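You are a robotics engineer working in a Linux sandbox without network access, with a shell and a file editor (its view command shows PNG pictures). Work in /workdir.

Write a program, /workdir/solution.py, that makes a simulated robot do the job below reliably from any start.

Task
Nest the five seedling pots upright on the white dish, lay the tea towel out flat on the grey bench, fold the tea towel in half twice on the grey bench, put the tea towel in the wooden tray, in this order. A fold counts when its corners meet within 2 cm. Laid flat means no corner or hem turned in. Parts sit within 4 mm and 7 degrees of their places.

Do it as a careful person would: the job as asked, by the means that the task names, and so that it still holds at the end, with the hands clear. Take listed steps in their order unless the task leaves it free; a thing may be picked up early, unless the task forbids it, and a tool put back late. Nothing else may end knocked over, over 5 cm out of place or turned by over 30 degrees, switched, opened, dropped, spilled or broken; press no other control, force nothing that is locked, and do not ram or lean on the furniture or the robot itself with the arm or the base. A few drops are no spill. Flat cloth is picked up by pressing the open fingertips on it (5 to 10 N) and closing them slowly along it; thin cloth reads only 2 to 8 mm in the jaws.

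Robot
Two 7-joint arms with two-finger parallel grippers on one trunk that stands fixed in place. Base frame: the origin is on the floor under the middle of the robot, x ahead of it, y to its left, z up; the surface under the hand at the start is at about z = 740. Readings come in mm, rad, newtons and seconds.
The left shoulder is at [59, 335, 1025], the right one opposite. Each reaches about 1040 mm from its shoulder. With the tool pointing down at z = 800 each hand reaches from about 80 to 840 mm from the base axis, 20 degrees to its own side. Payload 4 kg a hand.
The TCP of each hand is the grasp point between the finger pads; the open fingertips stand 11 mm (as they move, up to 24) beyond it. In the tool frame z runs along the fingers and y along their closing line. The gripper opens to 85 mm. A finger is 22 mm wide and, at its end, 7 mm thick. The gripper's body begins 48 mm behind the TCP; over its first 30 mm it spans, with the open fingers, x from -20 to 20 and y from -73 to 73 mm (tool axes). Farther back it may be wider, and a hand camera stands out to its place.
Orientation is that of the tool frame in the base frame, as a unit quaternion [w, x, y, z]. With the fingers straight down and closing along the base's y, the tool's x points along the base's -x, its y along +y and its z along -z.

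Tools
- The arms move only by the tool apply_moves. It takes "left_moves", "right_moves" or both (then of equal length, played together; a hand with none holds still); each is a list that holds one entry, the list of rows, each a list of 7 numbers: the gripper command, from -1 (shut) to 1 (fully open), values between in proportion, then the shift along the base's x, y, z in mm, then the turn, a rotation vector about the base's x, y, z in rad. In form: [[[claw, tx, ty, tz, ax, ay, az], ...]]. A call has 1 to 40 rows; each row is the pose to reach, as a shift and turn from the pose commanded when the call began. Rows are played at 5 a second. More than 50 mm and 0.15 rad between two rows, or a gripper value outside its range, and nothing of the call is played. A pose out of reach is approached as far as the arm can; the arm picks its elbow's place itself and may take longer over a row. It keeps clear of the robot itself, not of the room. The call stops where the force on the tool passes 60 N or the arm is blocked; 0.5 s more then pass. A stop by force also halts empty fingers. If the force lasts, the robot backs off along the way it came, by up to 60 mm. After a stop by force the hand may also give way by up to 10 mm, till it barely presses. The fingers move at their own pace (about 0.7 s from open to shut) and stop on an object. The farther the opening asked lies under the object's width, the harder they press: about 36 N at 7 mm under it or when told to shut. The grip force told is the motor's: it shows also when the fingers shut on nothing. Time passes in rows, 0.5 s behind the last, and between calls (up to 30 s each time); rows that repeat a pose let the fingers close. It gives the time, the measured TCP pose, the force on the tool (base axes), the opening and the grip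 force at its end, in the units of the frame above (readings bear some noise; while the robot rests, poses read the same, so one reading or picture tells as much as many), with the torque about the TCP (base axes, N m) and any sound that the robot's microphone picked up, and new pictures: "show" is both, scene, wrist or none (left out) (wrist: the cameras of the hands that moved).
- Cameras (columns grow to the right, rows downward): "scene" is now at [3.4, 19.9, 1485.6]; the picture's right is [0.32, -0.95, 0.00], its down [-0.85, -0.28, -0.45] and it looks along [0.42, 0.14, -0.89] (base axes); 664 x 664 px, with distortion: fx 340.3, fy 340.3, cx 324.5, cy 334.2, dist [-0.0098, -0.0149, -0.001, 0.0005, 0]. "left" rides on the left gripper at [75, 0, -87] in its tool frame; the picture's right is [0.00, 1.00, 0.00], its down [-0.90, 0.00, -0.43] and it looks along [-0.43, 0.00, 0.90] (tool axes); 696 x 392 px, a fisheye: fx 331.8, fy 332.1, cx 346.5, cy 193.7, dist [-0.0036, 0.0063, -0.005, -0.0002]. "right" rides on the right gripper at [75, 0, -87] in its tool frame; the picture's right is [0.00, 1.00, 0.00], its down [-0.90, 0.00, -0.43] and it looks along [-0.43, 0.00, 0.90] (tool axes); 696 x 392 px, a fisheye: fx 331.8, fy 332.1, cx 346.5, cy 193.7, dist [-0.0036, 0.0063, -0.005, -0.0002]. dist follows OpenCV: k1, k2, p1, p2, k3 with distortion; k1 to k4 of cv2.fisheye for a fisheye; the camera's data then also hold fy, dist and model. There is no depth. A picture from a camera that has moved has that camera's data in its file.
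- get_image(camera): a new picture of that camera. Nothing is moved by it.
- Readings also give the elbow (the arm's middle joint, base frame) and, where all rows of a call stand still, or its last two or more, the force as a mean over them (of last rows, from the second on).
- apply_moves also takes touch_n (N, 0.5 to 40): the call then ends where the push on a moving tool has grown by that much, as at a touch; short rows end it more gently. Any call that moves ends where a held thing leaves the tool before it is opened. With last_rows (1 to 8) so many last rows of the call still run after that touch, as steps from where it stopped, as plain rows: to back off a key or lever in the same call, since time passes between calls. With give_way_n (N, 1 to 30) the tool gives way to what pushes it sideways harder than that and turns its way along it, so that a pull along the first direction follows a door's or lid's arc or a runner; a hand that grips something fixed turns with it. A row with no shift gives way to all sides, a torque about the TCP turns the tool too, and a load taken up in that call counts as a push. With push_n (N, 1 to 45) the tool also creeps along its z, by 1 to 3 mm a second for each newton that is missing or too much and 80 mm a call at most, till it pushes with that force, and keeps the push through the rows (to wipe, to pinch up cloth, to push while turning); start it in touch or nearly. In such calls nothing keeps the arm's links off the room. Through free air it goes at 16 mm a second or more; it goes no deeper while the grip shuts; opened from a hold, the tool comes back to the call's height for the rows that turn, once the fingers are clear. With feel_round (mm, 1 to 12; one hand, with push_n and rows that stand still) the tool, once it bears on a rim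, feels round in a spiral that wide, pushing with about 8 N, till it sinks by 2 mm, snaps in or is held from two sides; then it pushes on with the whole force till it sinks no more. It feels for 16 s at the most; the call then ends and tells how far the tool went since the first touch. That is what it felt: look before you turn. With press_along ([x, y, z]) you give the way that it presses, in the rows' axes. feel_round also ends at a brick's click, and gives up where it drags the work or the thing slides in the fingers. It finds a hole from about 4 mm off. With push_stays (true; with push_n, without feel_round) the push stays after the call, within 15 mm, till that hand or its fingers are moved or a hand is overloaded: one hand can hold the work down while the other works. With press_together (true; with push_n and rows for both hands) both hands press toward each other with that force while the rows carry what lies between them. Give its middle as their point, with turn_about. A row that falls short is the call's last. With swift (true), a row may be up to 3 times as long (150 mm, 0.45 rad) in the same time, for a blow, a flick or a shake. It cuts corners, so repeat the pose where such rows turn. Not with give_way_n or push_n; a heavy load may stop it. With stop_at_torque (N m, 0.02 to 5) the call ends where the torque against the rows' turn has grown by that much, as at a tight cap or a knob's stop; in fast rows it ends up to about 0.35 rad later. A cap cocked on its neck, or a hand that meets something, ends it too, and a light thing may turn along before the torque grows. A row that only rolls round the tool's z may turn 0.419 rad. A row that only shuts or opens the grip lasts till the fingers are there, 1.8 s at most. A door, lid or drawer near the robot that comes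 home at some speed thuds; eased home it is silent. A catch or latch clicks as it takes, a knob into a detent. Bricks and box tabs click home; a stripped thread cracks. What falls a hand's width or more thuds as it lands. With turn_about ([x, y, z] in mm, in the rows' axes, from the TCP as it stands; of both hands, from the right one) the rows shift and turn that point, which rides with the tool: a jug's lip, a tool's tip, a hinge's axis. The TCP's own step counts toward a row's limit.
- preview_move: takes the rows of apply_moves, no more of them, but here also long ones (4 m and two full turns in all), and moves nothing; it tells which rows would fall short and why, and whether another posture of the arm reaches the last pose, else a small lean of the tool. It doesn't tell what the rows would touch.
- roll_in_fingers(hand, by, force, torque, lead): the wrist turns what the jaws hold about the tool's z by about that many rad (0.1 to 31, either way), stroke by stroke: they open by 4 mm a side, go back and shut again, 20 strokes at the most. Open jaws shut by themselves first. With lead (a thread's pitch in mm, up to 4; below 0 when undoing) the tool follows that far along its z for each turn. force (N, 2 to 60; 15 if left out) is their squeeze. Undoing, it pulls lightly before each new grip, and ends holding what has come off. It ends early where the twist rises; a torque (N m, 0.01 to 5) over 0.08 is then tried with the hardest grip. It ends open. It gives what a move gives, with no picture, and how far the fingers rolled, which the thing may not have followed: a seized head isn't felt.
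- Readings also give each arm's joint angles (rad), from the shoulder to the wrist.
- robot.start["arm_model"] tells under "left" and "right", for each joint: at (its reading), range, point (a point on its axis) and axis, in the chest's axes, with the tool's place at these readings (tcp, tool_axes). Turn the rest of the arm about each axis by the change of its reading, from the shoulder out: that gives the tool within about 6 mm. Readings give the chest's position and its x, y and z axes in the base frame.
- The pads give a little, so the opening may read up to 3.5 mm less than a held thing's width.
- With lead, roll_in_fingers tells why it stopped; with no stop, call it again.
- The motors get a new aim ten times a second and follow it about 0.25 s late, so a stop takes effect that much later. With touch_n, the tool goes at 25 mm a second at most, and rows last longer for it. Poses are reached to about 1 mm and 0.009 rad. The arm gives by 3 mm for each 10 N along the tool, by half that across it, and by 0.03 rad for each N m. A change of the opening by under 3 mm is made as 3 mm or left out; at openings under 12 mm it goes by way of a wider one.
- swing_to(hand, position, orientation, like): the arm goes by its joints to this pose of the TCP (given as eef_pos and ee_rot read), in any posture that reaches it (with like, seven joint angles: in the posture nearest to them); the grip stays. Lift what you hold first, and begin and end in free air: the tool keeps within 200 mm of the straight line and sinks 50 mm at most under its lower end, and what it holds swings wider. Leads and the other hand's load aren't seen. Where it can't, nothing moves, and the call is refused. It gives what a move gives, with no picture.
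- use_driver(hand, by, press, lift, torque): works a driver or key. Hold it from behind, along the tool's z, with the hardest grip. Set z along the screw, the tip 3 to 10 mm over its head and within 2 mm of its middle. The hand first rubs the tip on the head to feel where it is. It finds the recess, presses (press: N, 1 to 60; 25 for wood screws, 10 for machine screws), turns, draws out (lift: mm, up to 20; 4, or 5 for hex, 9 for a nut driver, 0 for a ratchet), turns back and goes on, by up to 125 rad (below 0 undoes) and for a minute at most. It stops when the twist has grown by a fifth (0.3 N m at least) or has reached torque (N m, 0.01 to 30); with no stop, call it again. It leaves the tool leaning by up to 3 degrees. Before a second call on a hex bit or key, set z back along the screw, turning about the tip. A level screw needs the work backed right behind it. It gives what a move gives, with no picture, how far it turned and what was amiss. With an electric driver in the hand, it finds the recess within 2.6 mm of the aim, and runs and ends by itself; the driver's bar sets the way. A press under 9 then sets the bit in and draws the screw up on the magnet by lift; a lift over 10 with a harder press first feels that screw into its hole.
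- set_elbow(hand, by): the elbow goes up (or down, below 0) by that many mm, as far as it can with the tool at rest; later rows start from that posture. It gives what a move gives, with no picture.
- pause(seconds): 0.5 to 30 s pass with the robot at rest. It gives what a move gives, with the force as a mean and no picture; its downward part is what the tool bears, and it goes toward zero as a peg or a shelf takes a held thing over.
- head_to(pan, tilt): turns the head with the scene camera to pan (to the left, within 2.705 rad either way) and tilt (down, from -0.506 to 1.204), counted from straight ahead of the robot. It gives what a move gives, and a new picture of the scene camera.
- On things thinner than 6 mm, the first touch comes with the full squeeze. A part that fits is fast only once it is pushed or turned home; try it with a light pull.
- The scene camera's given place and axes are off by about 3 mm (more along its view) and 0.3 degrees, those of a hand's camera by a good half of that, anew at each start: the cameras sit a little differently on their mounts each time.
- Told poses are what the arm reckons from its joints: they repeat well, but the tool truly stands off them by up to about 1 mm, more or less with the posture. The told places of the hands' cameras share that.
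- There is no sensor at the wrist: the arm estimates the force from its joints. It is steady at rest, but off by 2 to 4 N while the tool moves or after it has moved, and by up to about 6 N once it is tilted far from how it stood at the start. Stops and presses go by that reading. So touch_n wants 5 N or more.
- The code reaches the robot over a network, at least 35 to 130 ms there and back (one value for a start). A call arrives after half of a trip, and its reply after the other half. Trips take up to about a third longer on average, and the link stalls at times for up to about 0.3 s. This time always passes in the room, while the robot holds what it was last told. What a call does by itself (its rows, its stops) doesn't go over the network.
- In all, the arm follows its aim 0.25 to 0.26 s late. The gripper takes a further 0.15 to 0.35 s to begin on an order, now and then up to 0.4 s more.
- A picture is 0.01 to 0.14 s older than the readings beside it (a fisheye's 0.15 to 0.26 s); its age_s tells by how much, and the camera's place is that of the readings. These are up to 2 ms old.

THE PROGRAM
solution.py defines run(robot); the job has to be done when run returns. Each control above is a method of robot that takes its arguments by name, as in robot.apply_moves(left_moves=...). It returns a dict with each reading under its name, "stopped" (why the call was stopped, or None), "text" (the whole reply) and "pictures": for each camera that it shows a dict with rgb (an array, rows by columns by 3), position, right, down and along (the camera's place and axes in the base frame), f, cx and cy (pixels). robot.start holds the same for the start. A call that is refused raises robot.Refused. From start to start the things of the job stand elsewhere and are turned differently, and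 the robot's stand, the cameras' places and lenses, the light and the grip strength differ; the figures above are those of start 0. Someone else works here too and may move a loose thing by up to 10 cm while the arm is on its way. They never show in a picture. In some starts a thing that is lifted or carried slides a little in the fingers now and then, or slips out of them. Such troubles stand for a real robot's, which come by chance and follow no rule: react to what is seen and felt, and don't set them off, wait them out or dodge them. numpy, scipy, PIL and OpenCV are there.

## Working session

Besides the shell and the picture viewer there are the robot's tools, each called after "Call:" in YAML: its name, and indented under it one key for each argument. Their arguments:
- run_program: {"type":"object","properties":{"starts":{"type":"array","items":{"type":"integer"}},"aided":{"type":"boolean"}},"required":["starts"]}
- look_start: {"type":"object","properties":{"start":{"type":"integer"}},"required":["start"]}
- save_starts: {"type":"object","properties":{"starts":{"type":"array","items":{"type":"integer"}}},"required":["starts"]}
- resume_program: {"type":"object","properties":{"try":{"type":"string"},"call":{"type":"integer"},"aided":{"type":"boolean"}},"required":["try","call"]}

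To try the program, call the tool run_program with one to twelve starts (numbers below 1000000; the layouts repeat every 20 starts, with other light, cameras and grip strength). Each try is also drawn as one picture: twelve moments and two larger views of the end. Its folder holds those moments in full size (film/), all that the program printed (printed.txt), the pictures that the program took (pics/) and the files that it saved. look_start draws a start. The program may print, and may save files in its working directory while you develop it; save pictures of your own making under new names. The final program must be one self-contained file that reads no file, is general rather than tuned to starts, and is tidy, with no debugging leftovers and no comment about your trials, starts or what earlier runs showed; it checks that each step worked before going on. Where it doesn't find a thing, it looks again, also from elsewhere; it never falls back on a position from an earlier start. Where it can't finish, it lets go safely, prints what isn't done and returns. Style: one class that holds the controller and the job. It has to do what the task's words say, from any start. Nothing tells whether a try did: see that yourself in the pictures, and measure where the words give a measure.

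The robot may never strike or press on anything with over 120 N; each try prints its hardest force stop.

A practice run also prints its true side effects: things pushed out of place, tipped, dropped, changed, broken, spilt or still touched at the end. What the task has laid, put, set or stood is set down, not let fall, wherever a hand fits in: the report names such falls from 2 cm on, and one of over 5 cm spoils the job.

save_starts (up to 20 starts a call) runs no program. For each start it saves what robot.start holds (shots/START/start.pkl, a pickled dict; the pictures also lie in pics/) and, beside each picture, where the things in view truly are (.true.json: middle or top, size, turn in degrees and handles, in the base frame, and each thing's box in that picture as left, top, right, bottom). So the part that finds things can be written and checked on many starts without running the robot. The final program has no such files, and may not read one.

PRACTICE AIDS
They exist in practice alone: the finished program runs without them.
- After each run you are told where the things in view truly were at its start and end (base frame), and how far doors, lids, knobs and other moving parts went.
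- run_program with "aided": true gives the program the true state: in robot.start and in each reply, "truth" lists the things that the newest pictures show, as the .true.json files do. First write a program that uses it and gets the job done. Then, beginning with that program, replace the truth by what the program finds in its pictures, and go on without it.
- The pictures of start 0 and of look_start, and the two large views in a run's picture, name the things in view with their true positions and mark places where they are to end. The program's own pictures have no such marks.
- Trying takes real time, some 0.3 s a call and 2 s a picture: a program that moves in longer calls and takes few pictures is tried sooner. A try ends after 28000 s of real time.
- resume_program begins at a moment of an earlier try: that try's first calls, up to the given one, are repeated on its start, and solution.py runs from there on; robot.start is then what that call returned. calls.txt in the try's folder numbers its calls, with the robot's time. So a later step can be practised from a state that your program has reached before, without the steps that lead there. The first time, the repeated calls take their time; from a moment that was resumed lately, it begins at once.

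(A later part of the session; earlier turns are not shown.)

```bash
cd /workdir; python3 -c "
import json,pickle
for i in range(20):
    for t in json.load(open(f'shots/{i}/pics/000_scene.true.json'))['things']:
        if t['name']=='tea towel': print(i,t['own_corners'])
import numpy as np,cv2
ims=[]
for i in [0,1,7,12]:
    s=pickle.load(open(f'shots/{i}/start.pkl','rb'))
    b=[t for t in json.load(open(f'shots/{i}/pics/000_right.true.json'))['things'] if t['name']=='tea towel'][0]['box']
    cx,cy=(b[0]+b[2])//2,(b[1]+b[3])//2
    im=np.pad(s['pictures']['right']['rgb'][:,:,::-1],((100,100),(100,100),(0,0)))[cy+100-100:cy+100+100,cx+100-130:cx+100+130]
    ims.append(cv2.resize(im,None,fx=3,fy=3,interpolation=cv2.INTER_CUBIC))
cv2.imwrite('viz/a.png',np.vstack([np.hstack(ims[:2]),np.hstack(ims[2:])]))
"
```

```text
0 [[466.0, 305.0, 741.0], [388.0, 156.0, 743.0], [527.0, 67.0, 741.0], [435.0, 152.0, 816.0]]
1 [[466.0, 255.0, 741.0], [388.0, 107.0, 743.0], [527.0, 18.0, 741.0], [435.0, 103.0, 816.0]]
2 [[466.0, 305.0, 741.0], [388.0, 156.0, 743.0], [527.0, 67.0, 741.0], [435.0, 152.0, 816.0]]
3 [[466.0, 305.0, 741.0], [388.0, 156.0, 743.0], [527.0, 67.0, 741.0], [435.0, 152.0, 816.0]]
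4 [[466.0, 305.0, 741.0], [388.0, 156.0, 743.0], [527.0, 67.0, 741.0], [435.0, 152.0, 816.0]]
5 [[466.0, 305.0, 741.0], [388.0, 156.0, 743.0], [527.0, 67.0, 741.0], [435.0, 152.0, 816.0]]
6 [[466.0, 305.0, 741.0], [388.0, 156.0, 743.0], [527.0, 67.0, 741.0], [435.0, 152.0, 816.0]]
7 [[466.0, 305.0, 741.0], [388.0, 157.0, 743.0], [527.0, 68.0, 741.0], [435.0, 153.0, 816.0]]
8 [[466.0, 405.0, 741.0], [388.0, 256.0, 743.0], [527.0, 167.0, 741.0], [435.0, 252.0, 816.0]]
9 [[466.0, 305.0, 741.0], [388.0, 156.0, 743.0], [527.0, 67.0, 741.0], [435.0, 152.0, 816.0]]
10 [[466.0, 305.0, 741.0], [388.0, 157.0, 743.0], [527.0, 68.0, 741.0], [435.0, 153.0, 816.0]]
11 [[466.0, 305.0, 741.0], [388.0, 156.0, 743.0], [527.0, 67.0, 741.0], [435.0, 152.0, 816.0]]
12 [[466.0, 305.0, 741.0], [388.0, 156.0, 743.0], [527.0, 67.0, 741.0], [435.0, 152.0, 816.0]]
13 [[466.0, 305.0, 741.0], [388.0, 157.0, 743.0], [527.0, 68.0, 741.0], [435.0, 153.0, 816.0]]
14 [[466.0, 255.0, 741.0], [388.0, 107.0, 743.0], [527.0, 18.0, 741.0], [435.0, 103.0, 816.0]]
15 [[466.0, 305.0, 741.0], [388.0, 156.0, 743.0], [527.0, 67.0, 741.0], [435.0, 152.0, 816.0]]
16 [[466.0, 305.0, 741.0], [388.0, 156.0, 743.0], [527.0, 67.0, 741.0], [435.0, 152.0, 816.0]]
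17 [[466.0, 305.0, 741.0], [388.0, 156.0, 743.0], [527.0, 67.0, 741.0], [435.0, 152.0, 816.0]]
18 [[466.0, 305.0, 741.0], [388.0, 156.0, 743.0], [527.0, 67.0, 741.0], [435.0, 152.0, 816.0]]
19 [[466.0, 305.0, 741.0], [388.0, 157.0, 743.0], [527.0, 68.0, 741.0], [435.0, 153.0, 816.0]]
```

View /workdir/viz/a.png

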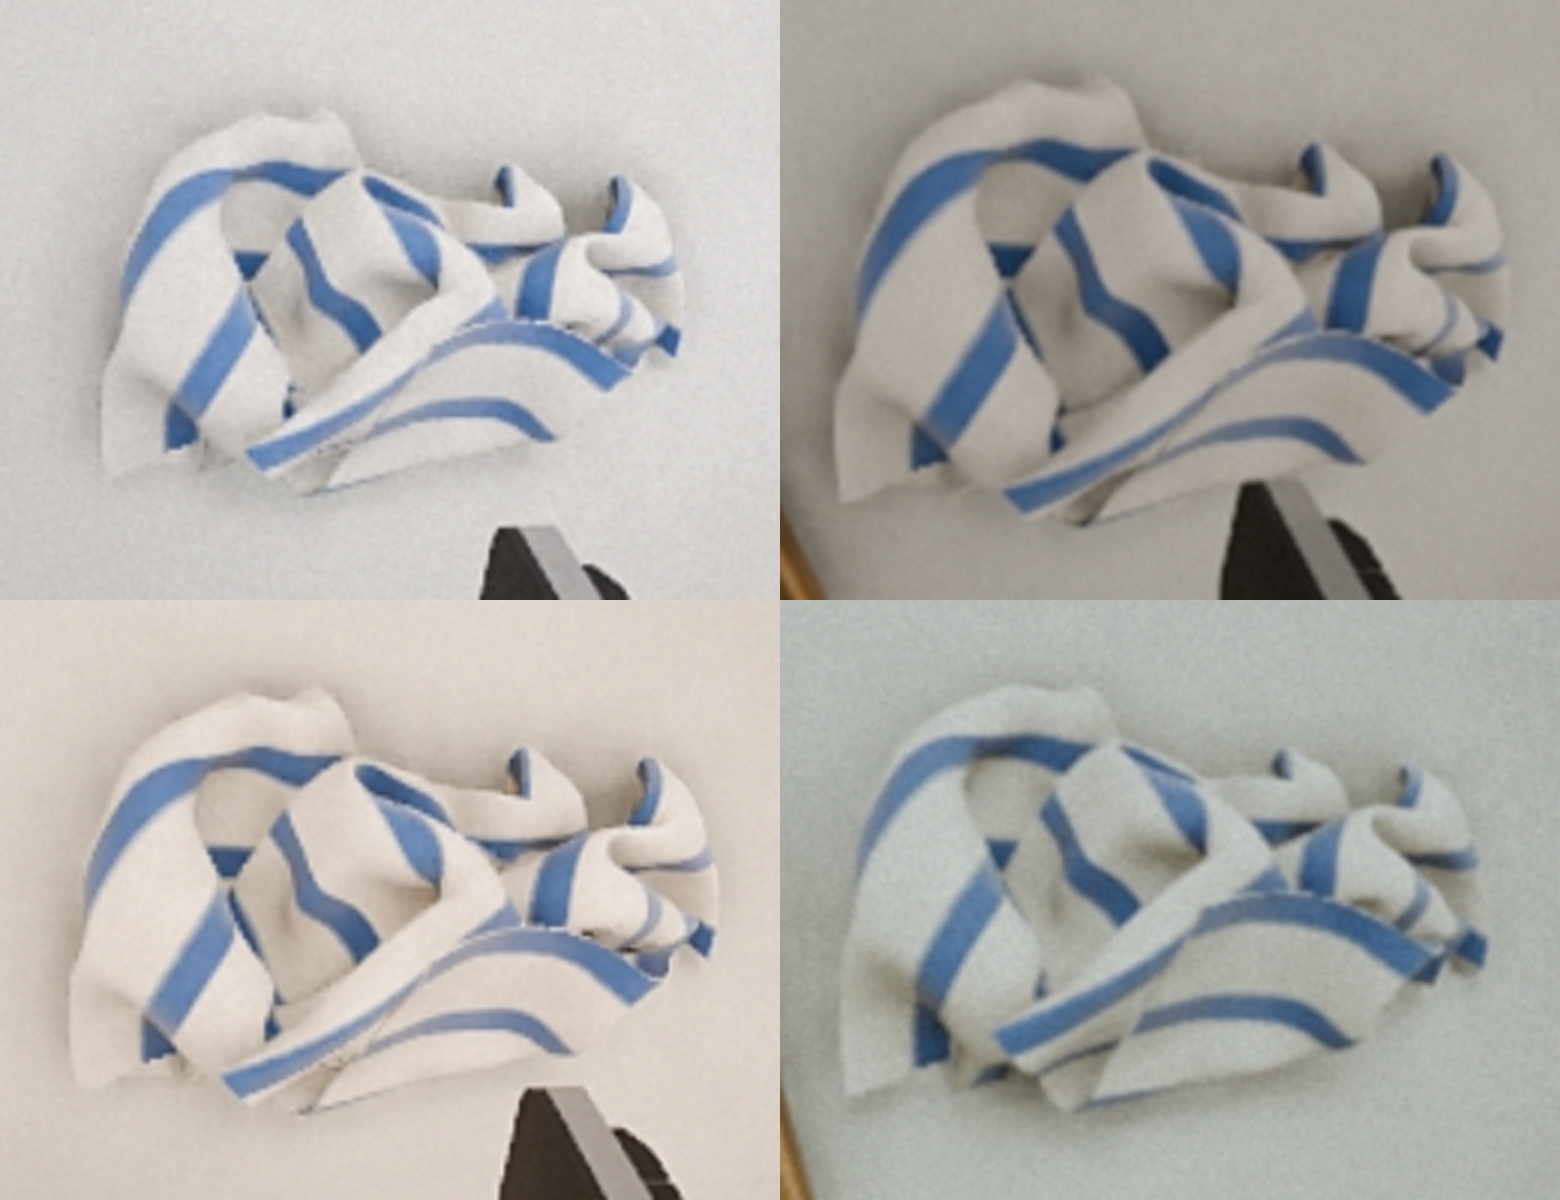

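```bash
mkdir -p /workdir/dev && cd /workdir/dev && cat > base.py <<'EOF'
import time, pickle, os
import numpy as np
import cv2
from scipy.spatial.transform import Rotation as Rot

HANDS = ("left", "right")
DOWN = Rot.from_quat([0, 1, 0, 0])


def down(yaw=0.0):
    return Rot.from_rotvec([0, 0, yaw]) * DOWN


def tool(z, y):
    z = np.array(z, float); z /= np.linalg.norm(z)
    y = np.array(y, float); y -= z * (y @ z); y /= np.linalg.norm(y)
    return Rot.from_matrix(np.c_[np.cross(y, z), y, z])


def claw_of(gap):
    return float(np.clip(gap / 42.5 - 1, -1, 1))


class Base:
    def __init__(self, robot):
        self.robot = robot
        self.now = robot.start
        self.aim = {h: self.measured(h) for h in HANDS}
        self.claw = {h: (1.0 if self.now[h + "_finger_force"] < 5 and self.now[h + "_finger_gap"] > 80 else
                         -1.0 if self.now[h + "_finger_gap"] < 12 else claw_of(self.now[h + "_finger_gap"])) for h in HANDS}
        self.t0 = time.time()
        self.n = 0

    def measured(self, h):
        w, x, y, z = self.now[h + "_ee_rot"]
        return np.array(self.now[h + "_eef_pos"], float), Rot.from_quat([x, y, z, w])

    def pos(self, h):
        return self.aim[h][0].copy()

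    def log(self, tag, h=None):
        s = self.now
        txt = f"[{s['time_s']:.1f}s real {time.time()-self.t0:.0f}] {tag}"
        for k in ([h] if h else HANDS):
            txt += f" | {k[0]} {s[k+'_eef_pos']} F{s[k+'_contact_force']} gap {s[k+'_finger_gap']} gf {s[k+'_finger_force']}"
        if s.get("stopped"):
            txt += f" STOP {s['stopped']}"
        print(txt, flush=True)

    def play(self, paths, **kw):
        """paths: hand -> list of (pos, rot, claw)."""
        n = max(len(p) for p in paths.values())
        paths = {h: p + [p[-1]] * (n - len(p)) for h, p in paths.items()}
        for i in range(0, n, 40):
            args = {}
            for h, p in paths.items():
                p0, r0 = self.aim[h]
                args[h + "_moves"] = [[[float(c), *map(float, q - p0), *map(float, (r * r0.inv()).as_rotvec())] for q, r, c in p[i:i + 40]]]
            self.now = self.robot.apply_moves(**args, **kw)
            for h, p in paths.items():
                q, r, c = p[i:i + 40][-1]
                self.claw[h] = c
                m = self.measured(h)
                off = np.linalg.norm(m[0] - q) > 6 or (m[1] * r.inv()).magnitude() > 0.06
                self.aim[h] = m if self.now["stopped"] or off or "push_n" in kw else (np.array(q, float), r)
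                if off and not self.now["stopped"] and "push_n" not in kw:
                    print("   fell short", h, m[0], q, (m[1] * r.inv()).magnitude())
            if self.now["stopped"]:
                return False
        return True

    def go(self, step=40.0, turn=0.12, rows=1, hold=0, opts=None, **goals):
        """goals: hand=(pos, rot, claw) or list of those (way points); None keeps."""
        goals = {h: (g if isinstance(g, list) else [g]) for h, g in goals.items()}
        legs = max(len(g) for g in goals.values())
        cur = {h: (*self.aim[h], self.claw[h]) for h in goals}
        paths = {h: [] for h in goals}
        for k in range(legs):
            nxt = {}
            for h, g in goals.items():
                w = tuple(g[min(k, len(g) - 1)]) + (None, None)
                nxt[h] = (cur[h][0] if w[0] is None else np.array(w[0], float), cur[h][1] if w[1] is None else w[1], cur[h][2] if w[2] is None else w[2])
            n = max(rows, *[int(np.ceil(max(np.linalg.norm(nxt[h][0] - cur[h][0]) / step, (nxt[h][1] * cur[h][1].inv()).magnitude() / turn))) for h in goals])
            for h in goals:
                rv = (nxt[h][1] * cur[h][1].inv()).as_rotvec()
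                for t in np.arange(1, n + 1) / n:
                    paths[h].append((cur[h][0] + t * (nxt[h][0] - cur[h][0]), Rot.from_rotvec(t * rv) * cur[h][1], cur[h][2] + t * (nxt[h][2] - cur[h][2])))
            cur = nxt
        for h in goals:
            paths[h] += [paths[h][-1]] * hold
        return self.play(paths, **(opts or {}))

    def swing(self, h, p, r, like=None):
        x, y, z, w = r.as_quat()
        kw = {} if like is None else {"like": list(map(float, like))}
        self.now = self.robot.swing_to(hand=h, position=list(map(float, p)), orientation=[w, x, y, z], **kw)
        self.aim[h] = self.measured(h)

    def snap(self, cam, tag=""):
        r = self.robot.get_image(camera=cam)
        pic = r["pictures"][cam]
        self.n += 1
        keep = {k: v for k, v in self.now.items() if k not in ("pictures", "text", "arm_model", "truth")}
        pickle.dump({"pic": pic, "truth": r.get("truth"), "state": keep}, open(f"s{self.n:03d}_{tag}_{cam}.pkl", "wb"))
        self.truth = r.get("truth")
        for t in self.things("tea towel"):
            print("   towel", tag, t.get("own_corners"), "open", t.get("lies_open"), "top", t.get("top_z"), {k: v for k, v in t.items() if k not in ("name", "own_corners", "lies_open", "top_z", "box", "corners", "centre")})
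        return pic

    def things(self, name, truth=None):
        truth = truth or getattr(self, "truth", None) or self.robot.start.get("truth") or []
        if isinstance(truth, dict):
            truth = truth.get("things") or [t for v in truth.values() for t in (v["things"] if isinstance(v, dict) else v)]
        return [t for t in truth if t["name"] == name]
EOF
cat > e1.py <<'EOF'

def run(robot):
    b = Base(robot)
    print(type(robot.start.get("truth")), str(robot.start.get("truth"))[:300])
    print([a for a in dir(robot) if not a.startswith("_")])
    pots = [np.array(t["centre"]) for t in b.things("seedling pot")]
    dish = np.array(b.things("white dish")[0]["centre"])
    b.go(left=([430, 550, 930], down()), right=([380, -200, 1000], down()))
    b.log("over")
    print(b.now["text"])
    b.snap("left", "over")
    b.log("snap")
    p = min(pots, key=lambda p: np.linalg.norm(p[:2] - [401, 497]))
    b.go(left=([p[0], p[1], 850], down()))
    b.snap("left", "near")
    b.go(left=([p[0], p[1], 800], down()), step=15)
    b.log("down")
    b.go(left=(None, None, claw_of(52)), rows=1, hold=2)
    b.log("grip")
    b.snap("left", "grip")
    b.go(left=[([p[0], p[1], 830],), ([dish[0], dish[1], 830],)], step=20)
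    b.log("carried")
    b.snap("left", "carried")
    b.go(left=([dish[0], dish[1], 790],), step=3, opts=dict(touch_n=5))
    b.log("placed")
    print(b.now["text"])
    b.go(left=(None, None, 1), hold=1)
    b.go(left=([dish[0], dish[1], 900],))
    b.snap("left", "placed")
    print(b.things("seedling pot"))
    p = min(pots, key=lambda p: np.linalg.norm(p[:2] - [356, 599]))
    b.go(left=[([p[0], p[1], 900],), ([p[0], p[1], 805],)], step=25)
    b.go(left=(None, None, claw_of(52)), rows=1, hold=2)
    b.log("grip")
    b.go(left=[([p[0], p[1], 885],), ([dish[0], dish[1], 885],)], step=20)
    b.snap("left", "carried")
    b.go(left=([dish[0], dish[1], 800],), step=4, opts=dict(touch_n=5))
    b.log("placed")
    b.go(left=(None, None, 1), hold=1)
    b.go(left=([dish[0], dish[1], 900],))
    b.snap("left", "placed")
    print(b.things("seedling pot"))
    b.go(left=([dish[0] + 130, dish[1], 850],))
    b.snap("left", "side")
    b.snap("scene", "end")
    b.log("end")
EOF
cat base.py e1.py > ../solution.py
```

```text
(no output)
```

Call:
run_program:
  starts: [0]
  aided: true

```text
start 0: the program ran to its end; ended at 31 s after 24 calls; force stops 0; side effects: none; picture: runs/002_start0/film.png
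truly, at the start (base frame, mm): white dish middle [507.0, 508.0, 746.0], turned -81.0 degrees; seedling pot middle [267.0, 610.0, 768.0], turned -66.0 degrees; seedling pot middle [284.0, 511.0, 768.0], turned -86.0 degrees; seedling pot middle [356.0, 599.0, 768.0], turned -85.0 degrees; seedling pot middle [401.0, 497.0, 768.0], turned -69.0 degrees; seedling pot middle [490.0, 595.0, 768.0], turned -90.0 degrees; tea towel middle [448.0, 157.0, 766.0], its own corners [[466.0, 305.0, 741.0], [388.0, 156.0, 743.0], [527.0, 67.0, 741.0], [435.0, 152.0, 816.0]], 20% lying open; grey bench top [580.0, 180.0, 740.0], turned 90.0 degrees; linen tray top [392.0, -193.0, 746.0], turned -81.0 degrees; wooden tray middle [392.0, -193.0, 755.0], turned -81.0 degrees
truly, at the end (base frame, mm): white dish middle [507.0, 508.0, 746.0], turned -81.0 degrees; seedling pot middle [267.0, 610.0, 768.0], turned -66.0 degrees; seedling pot middle [284.0, 511.0, 768.0], turned -86.0 degrees; seedling pot middle [508.0, 508.0, 790.0], turned -85.0 degrees; seedling pot middle [507.0, 508.0, 772.0], turned -69.0 degrees; seedling pot middle [490.0, 595.0, 768.0], turned -90.0 degrees; tea towel middle [448.0, 157.0, 766.0], its own corners [[466.0, 305.0, 741.0], [388.0, 156.0, 743.0], [527.0, 67.0, 741.0], [435.0, 152.0, 816.0]], 20% lying open; grey bench top [580.0, 180.0, 740.0], turned 90.0 degrees; linen tray top [392.0, -193.0, 746.0], turned -81.0 degrees; wooden tray middle [392.0, -193.0, 755.0], turned -81.0 degrees
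.0, 610.0, 768.0], 'size': [58.0, 58.0, 56.0], 'yaw': -66.0, 'tilt': 0, 'foot_top_z': [740.0, 796.0]}, {'name': 'seedling pot', 'centre': [284.0, 511.0, 768.0], 'size': [58.0, 58.0, 56.0], 'yaw': -86.0, 'tilt': 0, 'foot_top_z': [740.0, 796.0]}, {'name': 'seedling pot', 'centre': [356.0, 599.0, 768.0], 'size': [58.0, 58.0, 56.0], 'yaw': -85.0, 'tilt': 0, 'foot_top_z': [740.0, 796.0]}, {'name': 'seedling pot', 'centre': [506.0, 508.0, 772.0], 'size': [58.0, 58.0, 56.0], 'yaw': -69.0, 'tilt': 0, 'foot_top_z': [744.0, 800.0]}, {'name': 'seedling pot', 'centre': [490.0, 595.0, 768.0], 'size': [58.0, 58.0, 56.0], 'yaw': -90.0, 'tilt': 0, 'foot_top_z': [740.0, 796.0]}]
[20.1s real 23] grip | l [355.3, 599.0, 804.8] F[1.1, -0.1, 0.4] gap 57.7 gf 21.1 | r [379.5, -199.3, 1000.4] F[0.8, -0.8, -0.9] gap 85.3 gf 0.0
   towel carried [[466.0, 305.0, 741.0], [388.0, 156.0, 743.0], [527.0, 67.0, 741.0], [435.0, 152.0, 816.0]] open 0.2 top 818.0 {}
[27.2s real 31] placed | l [507.7, 508.4, 826.7] F[0.4, 0.0, -0.4] gap 57.7 gf 21.3 | r [379.5, -199.3, 1000.4] F[0.1, -1.3, -0.1] gap 85.3 gf 0.1 STOP stopped in row 17 (left hand): the force on the tool changed by as much as was asked; the commanded pose now lies on the row's line, as far along as the tool got
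   towel placed [[466.0, 305.0, 741.0], [388.0, 156.0, 743.0], [527.0, 67.0, 741.0], [435.0, 152.0, 816.0]] open 0.2 top 818.0 {}
[{'name': 'seedling pot', 'centre': [267.0, 610.0, 768.0], 'size': [58.0, 58.0, 56.0], 'yaw': -66.0, 'tilt': 0, 'foot_top_z': [740.0, 796.0]}, {'name': 'seedling pot', 'centre': [284.0, 511.0, 768.0], 'size': [58.0, 58.0, 56.0], 'yaw': -86.0, 'tilt': 0, 'foot_top_z': [740.0, 796.0]}, {'name': 'seedling pot', 'centre': [508.0, 508.0, 790.0], 'size': [58.0, 58.0, 56.0], 'yaw': -85.0, 'tilt': 0, 'foot_top_z': [762.0, 818.0]}, {'name': 'seedling pot', 'centre': [507.0, 508.0, 772.0], 'size': [58.0, 58.0, 56.0], 'yaw': -69.0, 'tilt': 0, 'foot_top_z': [744.0, 800.0]}, {'name': 'seedling pot', 'centre': [490.0, 595.0, 768.0], 'size': [58.0, 58.0, 56.0], 'yaw': -90.0, 'tilt': 0, 'foot_top_z': [740.0, 796.0]}]
   towel side [[466.0, 305.0, 741.0], [388.0, 156.0, 743.0], [527.0, 67.0, 741.0], [435.0, 152.0, 816.0]] open 0.2 top 818.0 {}
   towel end [[466.0, 305.0, 741.0], [388.0, 156.0, 743.0], [527.0, 67.0, 741.0], [435.0, 152.0, 816.0]] open 0.2 top 818.0 {}
[30.9s real 37] end | l [637.0, 507.3, 849.4] F[0.6, 0.7, -0.7] gap 85.3 gf 0.0 | r [379.4, -199.4, 1000.4] F[-0.5, -0.9, 0.7] gap 85.3 gf 0.1
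```

```bash
cd /workdir; ls -R runs | head -70; cat runs/002_start0/calls.txt | cut -c1-200; grep -v "^\[{" runs/002_start0/printed.txt | cut -c1-330 | head -60
```

```text
runs:
002_start0

runs/002_start0:
calls.txt
film
film.png
pics
printed.txt
s001_over_left.pkl
s002_near_left.pkl
s003_grip_left.pkl
s004_carried_left.pkl
s005_placed_left.pkl
s006_carried_left.pkl
s007_placed_left.pkl
s008_side_left.pkl
s009_end_scene.pkl
solution.py

runs/002_start0/film:
00_0s.png
01_7s.png
02_7s.png
03_12s.png
04_18s.png
05_18s.png
06_23s.png
07_23s.png
08_29s.png
09_31s.png
10_31s.png
11_31s.png

runs/002_start0/pics:
000_left.json
000_left.png
000_right.json
000_right.png
000_scene.json
000_scene.png
002_left.json
002_left.png
004_left.json
004_left.png
008_left.json
008_left.png
010_left.json
010_left.png
015_left.json
015_left.png
021_left.json
021_left.png
026_left.json
026_left.png
028_left.json
028_left.png
029_scene.json
029_scene.png
1 2.1 s apply_moves
2 2.2 s get_image
3 3.3 s apply_moves
4 3.4 s get_image
5 4.7 s apply_moves
6 7.0 s apply_moves
7 7.0 s get_image
8 9.2 s apply_moves
9 9.2 s get_image
10 12.0 s apply_moves
11 13.5 s apply_moves
12 14.7 s apply_moves
13 14.7 s get_image
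14 17.8 s apply_moves
15 20.1 s apply_moves
16 23.2 s apply_moves
17 23.2 s get_image
18 27.2 s apply_moves
19 28.6 s apply_moves
20 29.5 s apply_moves
21 29.6 s get_image
22 30.9 s apply_moves
23 31.0 s get_image
24 31.0 s get_image
<class 'list'> [{'name': 'white dish', 'centre': [507.0, 508.0, 746.0], 'size': [74.0, 74.0, 12.0], 'yaw': -81.0, 'tilt': 0, 'foot_top_z': [740.0, 752.0]}, {'name': 'seedling pot', 'centre': [267.0, 610.0, 768.0], 'size': [58.0, 58.0, 56.0], 'yaw': -66.0, 'tilt': 0, 'foot_top_z': [740.0, 796.0]}, {'name': 'seedlin
['Refused', 'start']
[2.1s real 1] over | l [429.9, 550.0, 930.1] F[2.1, 1.6, -0.4] gap 85.3 gf 0.1 | r [379.4, -199.8, 1000.5] F[0.1, -0.7, 0.8] gap 85.3 gf 0.0
time_s: 2.1
left_eef_pos: [429.9, 550.0, 930.1]
left_ee_rot: [0.0, 0.0, 1.0, 0.0]
left_contact_force: [2.1, 1.6, -0.4]
left_torque: [-0.06, 0.48, 0.02]
left_finger_gap: 85.3
left_finger_force: 0.1
left_joint angles: [-0.11, 0.447, 0.611, 1.756, -0.293, 1.031, -2.314]
left_elbow: [243.1, 357.0, 1403.0]
right_eef_pos: [379.4, -199.8, 1000.5]
right_ee_rot: [0.0, 0.0, 1.0, 0.001]
right_contact_force: [0.1, -0.7, 0.8]
right_torque: [0.14, -0.08, 0.05]
right_finger_gap: 85.3
right_finger_force: 0.0
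right_joint angles: [0.442, 0.14, 0.068, 1.862, -0.012, 1.14, 2.773]
right_elbow: [116.0, -310.1, 1440.8]
left joints allow a turn about the tool's z of: [6.283, -1.571]
right joints allow a turn about the tool's z of: [5.934, -0.349]
chest position: [-0.0, -0.0, 1024.7]
chest axes: [[1.0, 0.0, 0.0], [0.0, 1.0, 0.0], [0.0, 0.0, 1.0]]
head pan, tilt: [0.323, 1.107]
   towel over [[466.0, 305.0, 741.0], [388.0, 156.0, 743.0], [527.0, 67.0, 741.0], [435.0, 152.0, 816.0]] open 0.2 top 818.0 {}
[2.1s real 2] snap | l [429.9, 550.0, 930.1] F[2.1, 1.6, -0.4] gap 85.3 gf 0.1 | r [379.4, -199.8, 1000.5] F[0.1, -0.7, 0.8] gap 85.3 gf 0.0
   towel near [[466.0, 305.0, 741.0], [388.0, 156.0, 743.0], [527.0, 67.0, 741.0], [435.0, 152.0, 816.0]] open 0.2 top 818.0 {}
[4.7s real 5] down | l [401.0, 497.0, 800.3] F[-0.8, 0.8, 1.2] gap 85.3 gf 0.1 | r [379.5, -199.3, 1000.4] F[0.3, -0.6, 0.4] gap 85.3 gf 0.1
[7.0s real 7] grip | l [401.1, 497.0, 800.2] F[-0.6, 1.0, 0.4] gap 58.0 gf 21.3 | r [379.5, -199.3, 1000.4] F[0.3, -0.6, 0.3] gap 85.3 gf 0.1
   towel grip [[466.0, 305.0, 741.0], [388.0, 156.0, 743.0], [527.0, 67.0, 741.0], [435.0, 152.0, 816.0]] open 0.2 top 818.0 {}
[9.2s real 11] carried | l [506.8, 507.7, 829.5] F[0.2, 0.0, -1.6] gap 58.0 gf 21.1 | r [379.5, -199.4, 1000.4] F[0.1, -0.5, 0.4] gap 85.3 gf 0.0
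   towel carried [[466.0, 305.0, 741.0], [388.0, 156.0, 743.0], [527.0, 67.0, 741.0], [435.0, 152.0, 816.0]] open 0.2 top 818.0 {}
[12.0s real 15] placed | l [506.5, 508.5, 804.2] F[0.4, 1.0, 2.0] gap 58.0 gf 21.3 | r [379.5, -199.3, 1000.4] F[0.0, -0.4, 0.4] gap 85.3 gf 0.0 STOP stopped in row 11 (left hand): the force on the tool changed by as much as was asked; the commanded pose now lies on the row's line, as far along as the tool got
time_s: 12.0
left_eef_pos: [506.5, 508.5, 804.2]
left_ee_rot: [0.0, 0.0, 1.0, 0.0]
left_contact_force: [0.4, 1.0, 2.0]
left_torque: [0.03, 0.25, -0.04]
left_finger_gap: 58.0
left_finger_force: 21.3
left_joint angles: [-0.065, 0.737, 0.499, 1.724, -0.464, 0.801, -2.358]
left_elbow: [344.2, 355.1, 1333.9]
right_eef_pos: [379.5, -199.3, 1000.4]
right_ee_rot: [0.0, 0.0, 1.0, 0.0]
right_contact_force: [0.0, -0.4, 0.4]
right_torque: [0.1, -0.11, 0.17]
right_finger_gap: 85.3
right_finger_force: 0.0
right_joint angles: [0.443, 0.141, 0.068, 1.861, -0.01, 1.14, 2.77]
right_elbow: [115.9, -309.0, 1441.2]
left joints allow a turn about the tool's z of: [6.283, -1.222]
chest position: [-0.0, -0.0, 1024.7]
chest axes: [[1.0, 0.0, 0.0], [0.0, 1.0, 0.0], [0.0, 0.0, 1.0]]
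head pan, tilt: [0.323, 1.107]
stopped in row 11 (left hand): the force on the tool changed by as much as was asked; the commanded pose now lies on the row's line, as far along as the tool got
   towel placed [[466.0, 305.0, 741.0], [388.0, 156.0, 743.0], [527.0, 67.0, 741.0], [435.0, 152.0, 816.0]] open 0.2 top 818.0 {}
[20.1s real 23] grip | l [355.3, 599.0, 804.8] F[1.1, -0.1, 0.4] gap 57.7 gf 21.1 | r [379.5, -199.3, 1000.4] F[0.8, -0.8, -0.9] gap 85.3 gf 0.0
   towel carried [[466.0, 305.0, 741.0], [388.0, 156.0, 743.0], [527.0, 67.0, 741.0], [435.0, 152.0, 816.0]] open 0.2 top 818.0 {}
[27.2s real 31] placed | l [507.7, 508.4, 826.7] F[0.4, 0.0, -0.4] gap 57.7 gf 21.3 | r [379.5, -199.3, 1000.4] F[0.1, -1.3, -0.1] gap 85.3 gf 0.1 STOP stopped in row 17 (left hand): the force on the tool changed by as much as was asked; the commanded pose now lies on the row's line, as far along as the tool got
```

View /workdir/runs/002_start0/film.png

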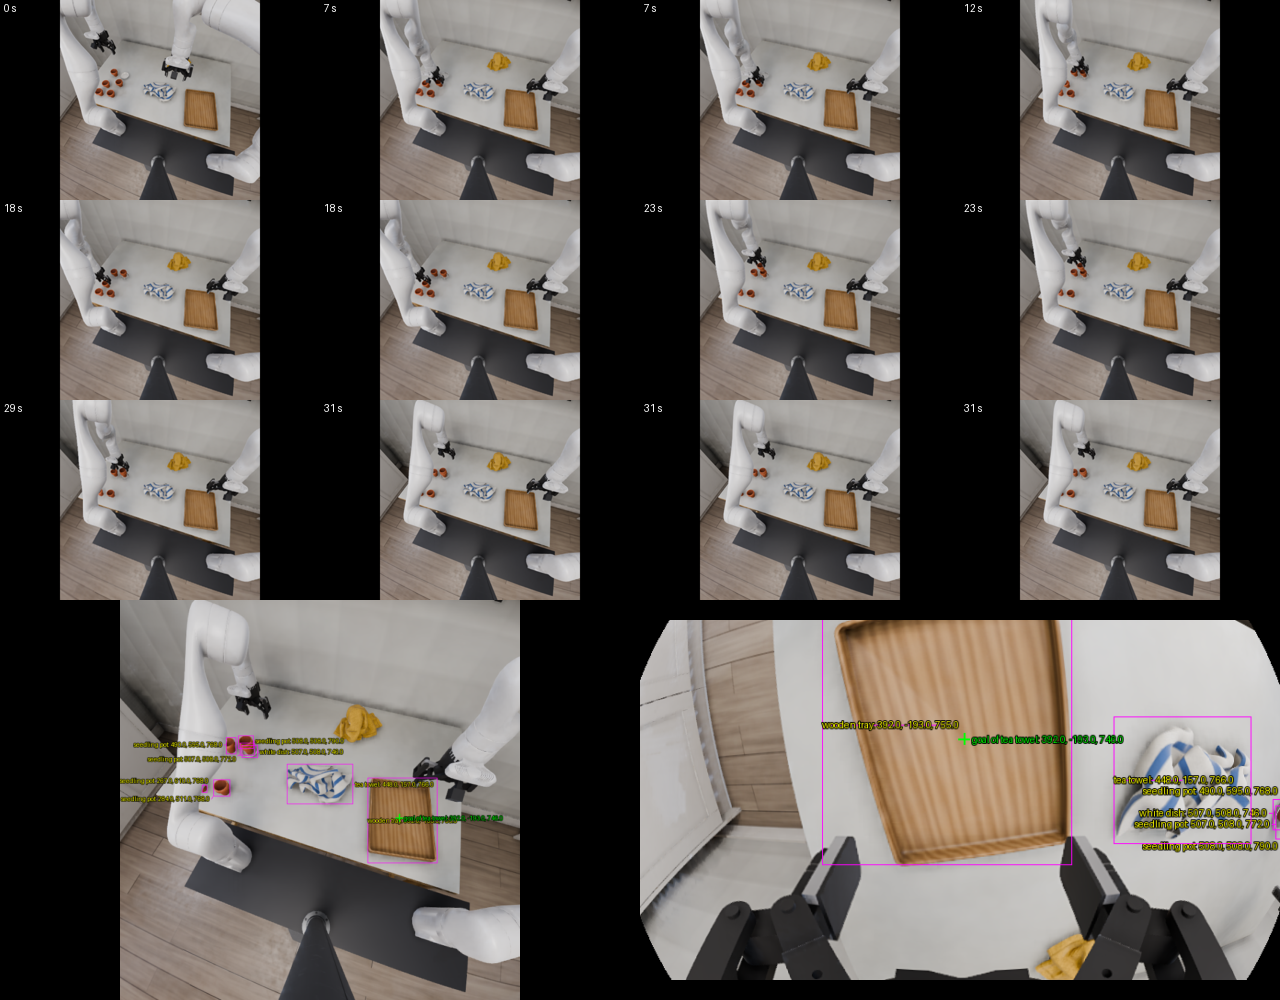

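```bash
cd /workdir; cat > dev/sheet.py <<'EOF'
import sys, glob, cv2, numpy as np, os
# sheet.py out cols scale files...
out, cols, scale = sys.argv[1], int(sys.argv[2]), float(sys.argv[3])
ims = []
for f in sys.argv[4:]:
    if f.endswith('.pkl'):
        import pickle
        im = pickle.load(open(f, 'rb'))['pic']['rgb'][:, :, ::-1].copy()
    else:
        im = cv2.imread(f)
    im = cv2.resize(im, None, fx=scale, fy=scale, interpolation=cv2.INTER_AREA if scale < 1 else cv2.INTER_CUBIC)
    cv2.putText(im, os.path.basename(f)[:-4], (4, 14), 0, 0.5, (0, 0, 255), 1)
    ims.append(im)
rows = []
for i in range(0, len(ims), cols):
    r = ims[i:i + cols]
    h = max(a.shape[0] for a in r)
    rows.append(np.hstack([np.pad(a, ((0, h - a.shape[0]), (0, 0), (0, 0))) for a in r]))
w = max(r.shape[1] for r in rows)
cv2.imwrite(out, np.vstack([np.pad(r, ((0, 0), (0, w - r.shape[1]), (0, 0))) for r in rows]))
EOF
python3 dev/sheet.py viz/a.png 2 1 runs/002_start0/s00[1-8]*.pkl
```

```text
(no output)
```

View /workdir/viz/a.png

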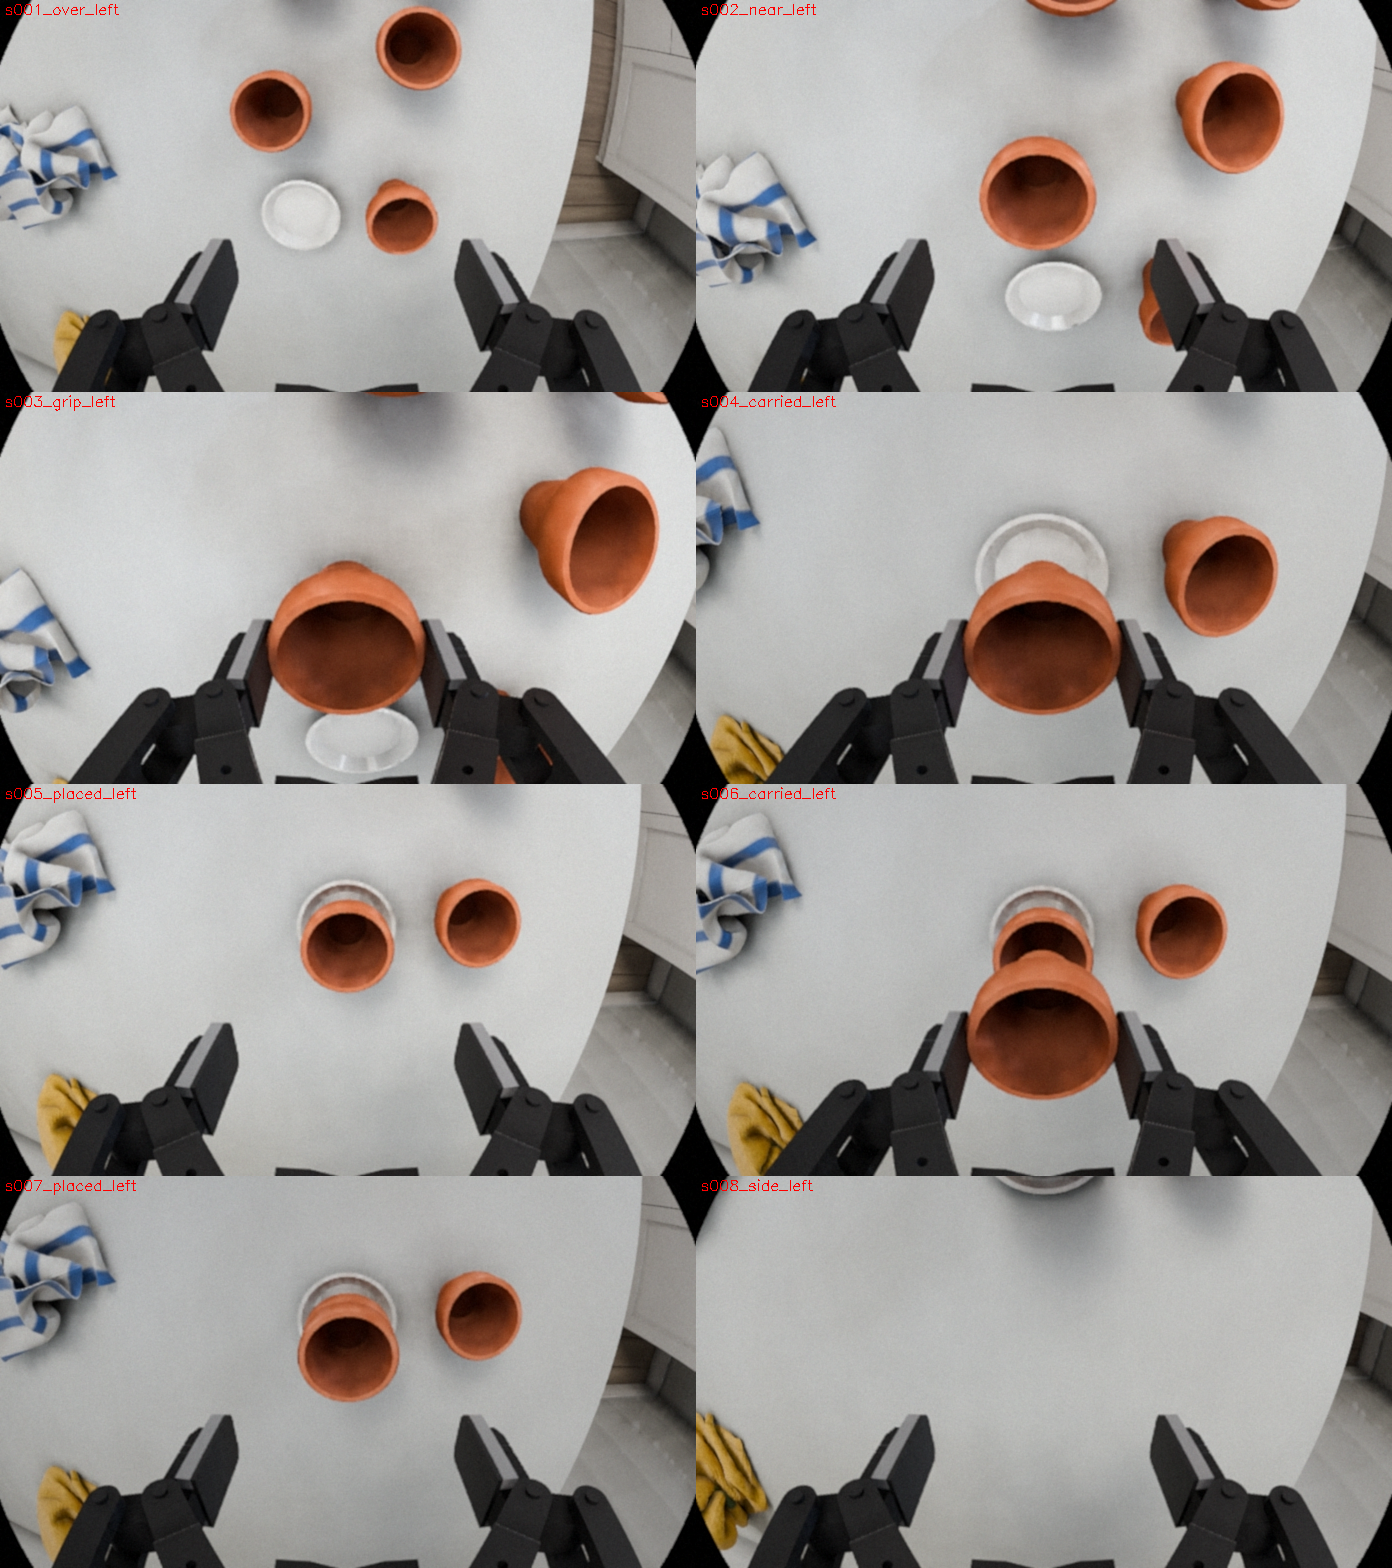

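```bash
cd /workdir/dev && cat > e2.py <<'EOF'

def run(robot):
    b = Base(robot)
    b.now = robot.head_to(pan=0.3, tilt=0.9)
    b.go(left=([350, 500, 1000], down()), right=([470, 150, 950], down()))
    b.snap("right", "over")
    b.go(right=([460, 150, 830], down()))
    b.log("pre", "right")
    b.go(right=([460, 150, 770], down()), step=8)
    b.log("down", "right")
    b.go(right=(None, None, -1), rows=4, hold=2)
    b.log("grip", "right")
    b.snap("right", "grip")
    b.go(right=([460, 150, 1000], down()), step=25)
    b.log("up", "right")
    b.snap("scene", "up1")
    b.go(right=([460, 150, 1200], down()), step=25, hold=3)
    b.log("up", "right")
    b.snap("scene", "up2")
    b.snap("right", "up2")
    b.go(left=([460, 400, 950], tool([0, -1, -0.3], [1, 0, 0])))
    b.log("look")
    print(b.now["text"])
    b.snap("left", "up2")
    b.snap("scene", "up2")
EOF
cat base.py e2.py > ../solution.py
```

```text
(no output)
```

Call:
run_program:
  starts: [0]
  aided: true

```text
start 0: the program ran to its end; ended at 19 s after 15 calls; force stops 0; side effects: tea towel is still touched; picture: runs/003_start0/film.png
truly, at the start (base frame, mm): white dish middle [507.0, 508.0, 746.0], turned -81.0 degrees; seedling pot middle [267.0, 610.0, 768.0], turned -66.0 degrees; seedling pot middle [284.0, 511.0, 768.0], turned -86.0 degrees; seedling pot middle [356.0, 599.0, 768.0], turned -85.0 degrees; seedling pot middle [401.0, 497.0, 768.0], turned -69.0 degrees; seedling pot middle [490.0, 595.0, 768.0], turned -90.0 degrees; tea towel middle [448.0, 157.0, 766.0], its own corners [[466.0, 305.0, 741.0], [388.0, 156.0, 743.0], [527.0, 67.0, 741.0], [435.0, 152.0, 816.0]], 20% lying open; grey bench top [580.0, 180.0, 740.0], turned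 90.0 degrees; linen tray top [392.0, -193.0, 746.0], turned -81.0 degrees; wooden tray middle [392.0, -193.0, 755.0], turned -81.0 degrees
truly, at the end (base frame, mm): white dish middle [507.0, 508.0, 746.0], turned -81.0 degrees; seedling pot middle [267.0, 610.0, 768.0], turned -66.0 degrees; seedling pot middle [284.0, 511.0, 768.0], turned -86.0 degrees; seedling pot middle [356.0, 599.0, 768.0], turned -85.0 degrees; seedling pot middle [401.0, 497.0, 768.0], turned -69.0 degrees; seedling pot middle [490.0, 595.0, 768.0], turned -90.0 degrees; tea towel middle [455.0, 144.0, 1021.0], its own corners [[412.0, 208.0, 910.0], [436.0, 105.0, 845.0], [533.0, 136.0, 902.0], [454.0, 152.0, 1129.0]], 10% lying open; grey bench top [580.0, 180.0, 740.0], turned 90.0 degrees; linen tray top [392.0, -193.0, 746.0], turned -81.0 degrees
   towel over [[466.0, 305.0, 741.0], [388.0, 156.0, 743.0], [527.0, 67.0, 741.0], [435.0, 152.0, 816.0]] open 0.2 top 818.0 {}
[4.2s real 5] pre | r [459.9, 150.2, 830.3] F[1.1, -0.6, 0.7] gap 85.3 gf 0.1
[6.3s real 11] down | r [460.4, 149.6, 770.2] F[-0.1, -1.3, 1.7] gap 85.3 gf 0.4
[10.8s real 27] grip | r [460.8, 149.5, 772.3] F[0.5, -0.7, 4.0] gap 8.1 gf 34.6
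   towel grip [[434.0, 303.0, 741.0], [385.0, 147.0, 741.0], [532.0, 68.0, 741.0], [455.0, 151.0, 798.0]] open 0.2 top 798.0 {}
[13.4s real 42] up | r [460.2, 150.2, 999.5] F[1.0, -1.1, -1.7] gap 8.1 gf 33.9
   towel up1 [[417.0, 206.0, 806.0], [437.0, 109.0, 741.0], [535.0, 137.0, 799.0], [454.0, 152.0, 1026.0]] open 0.1 top 1026.0 {}
   fell short right [ 459.7  149.9 1102.4] [ 460.  150. 1200.] 0.0028284252391303703
[15.1s real 51] up | r [459.7, 149.9, 1102.4] F[-0.1, -0.8, -0.4] gap 8.1 gf 34.1
   towel up2 [[412.0, 210.0, 910.0], [437.0, 102.0, 845.0], [531.0, 134.0, 901.0], [454.0, 152.0, 1129.0]] open 0.1 top 1129.0 {}
   towel up2 [[413.0, 210.0, 910.0], [437.0, 104.0, 845.0], [532.0, 135.0, 901.0], [454.0, 152.0, 1129.0]] open 0.1 top 1129.0 {}
[19.2s real 67] look | l [460.2, 400.5, 950.0] F[0.2, 2.4, -0.9] gap 85.3 gf 0.0 | r [460.0, 150.4, 1103.1] F[0.0, -0.8, -0.5] gap 8.1 gf 33.8
time_s: 19.2
left_eef_pos: [460.2, 400.5, 950.0]
left_ee_rot: [0.423, 0.568, 0.567, -0.421]
left_contact_force: [0.2, 2.4, -0.9]
left_torque: [-0.33, 0.42, 0.04]
left_finger_gap: 85.3
left_finger_force: 0.0
left_joint angles: [-0.648, 0.93, 0.168, 1.506, -0.873, 1.855, -0.44]
left_elbow: [326.0, 537.9, 1276.1]
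right_eef_pos: [460.0, 150.4, 1103.1]
right_ee_rot: [0.002, 0.0, 1.0, 0.002]
right_contact_force: [0.0, -0.8, -0.5]
right_torque: [0.12, -0.16, 0.05]
right_finger_gap: 8.1
right_finger_force: 33.8
right_joint angles: [0.874, 0.972, 0.003, 0.099, -0.002, 2.065, 2.267]
right_elbow: [287.0, -67.0, 1261.9]
left joints allow a turn about the tool's z of: [5.411, -2.618]
chest position: [0.1, 0.1, 1024.7]
chest axes: [[1.0, 0.0, -0.0001], [0.0, 1.0, -0.0001], [0.0001, 0.0001, 1.0]]
head pan, tilt: [0.298, 0.899]
   towel up2 [[412.0, 208.0, 910.0], [436.0, 105.0, 845.0], [534.0, 135.0, 902.0], [454.0, 152.0, 1129.0]] open 0.1 top 1129.0 {}
   towel up2 [[412.0, 208.0, 910.0], [436.0, 105.0, 845.0], [533.0, 135.0, 902.0], [454.0, 152.0, 1129.0]] open 0.1 top 1129.0 {}
```

```bash
cd /workdir; cd runs/003_start0; python3 ../../dev/sheet.py ../../viz/a.png 2 1 s001* s002* s005* s006* s003* s007*
```

```text
(no output)
```

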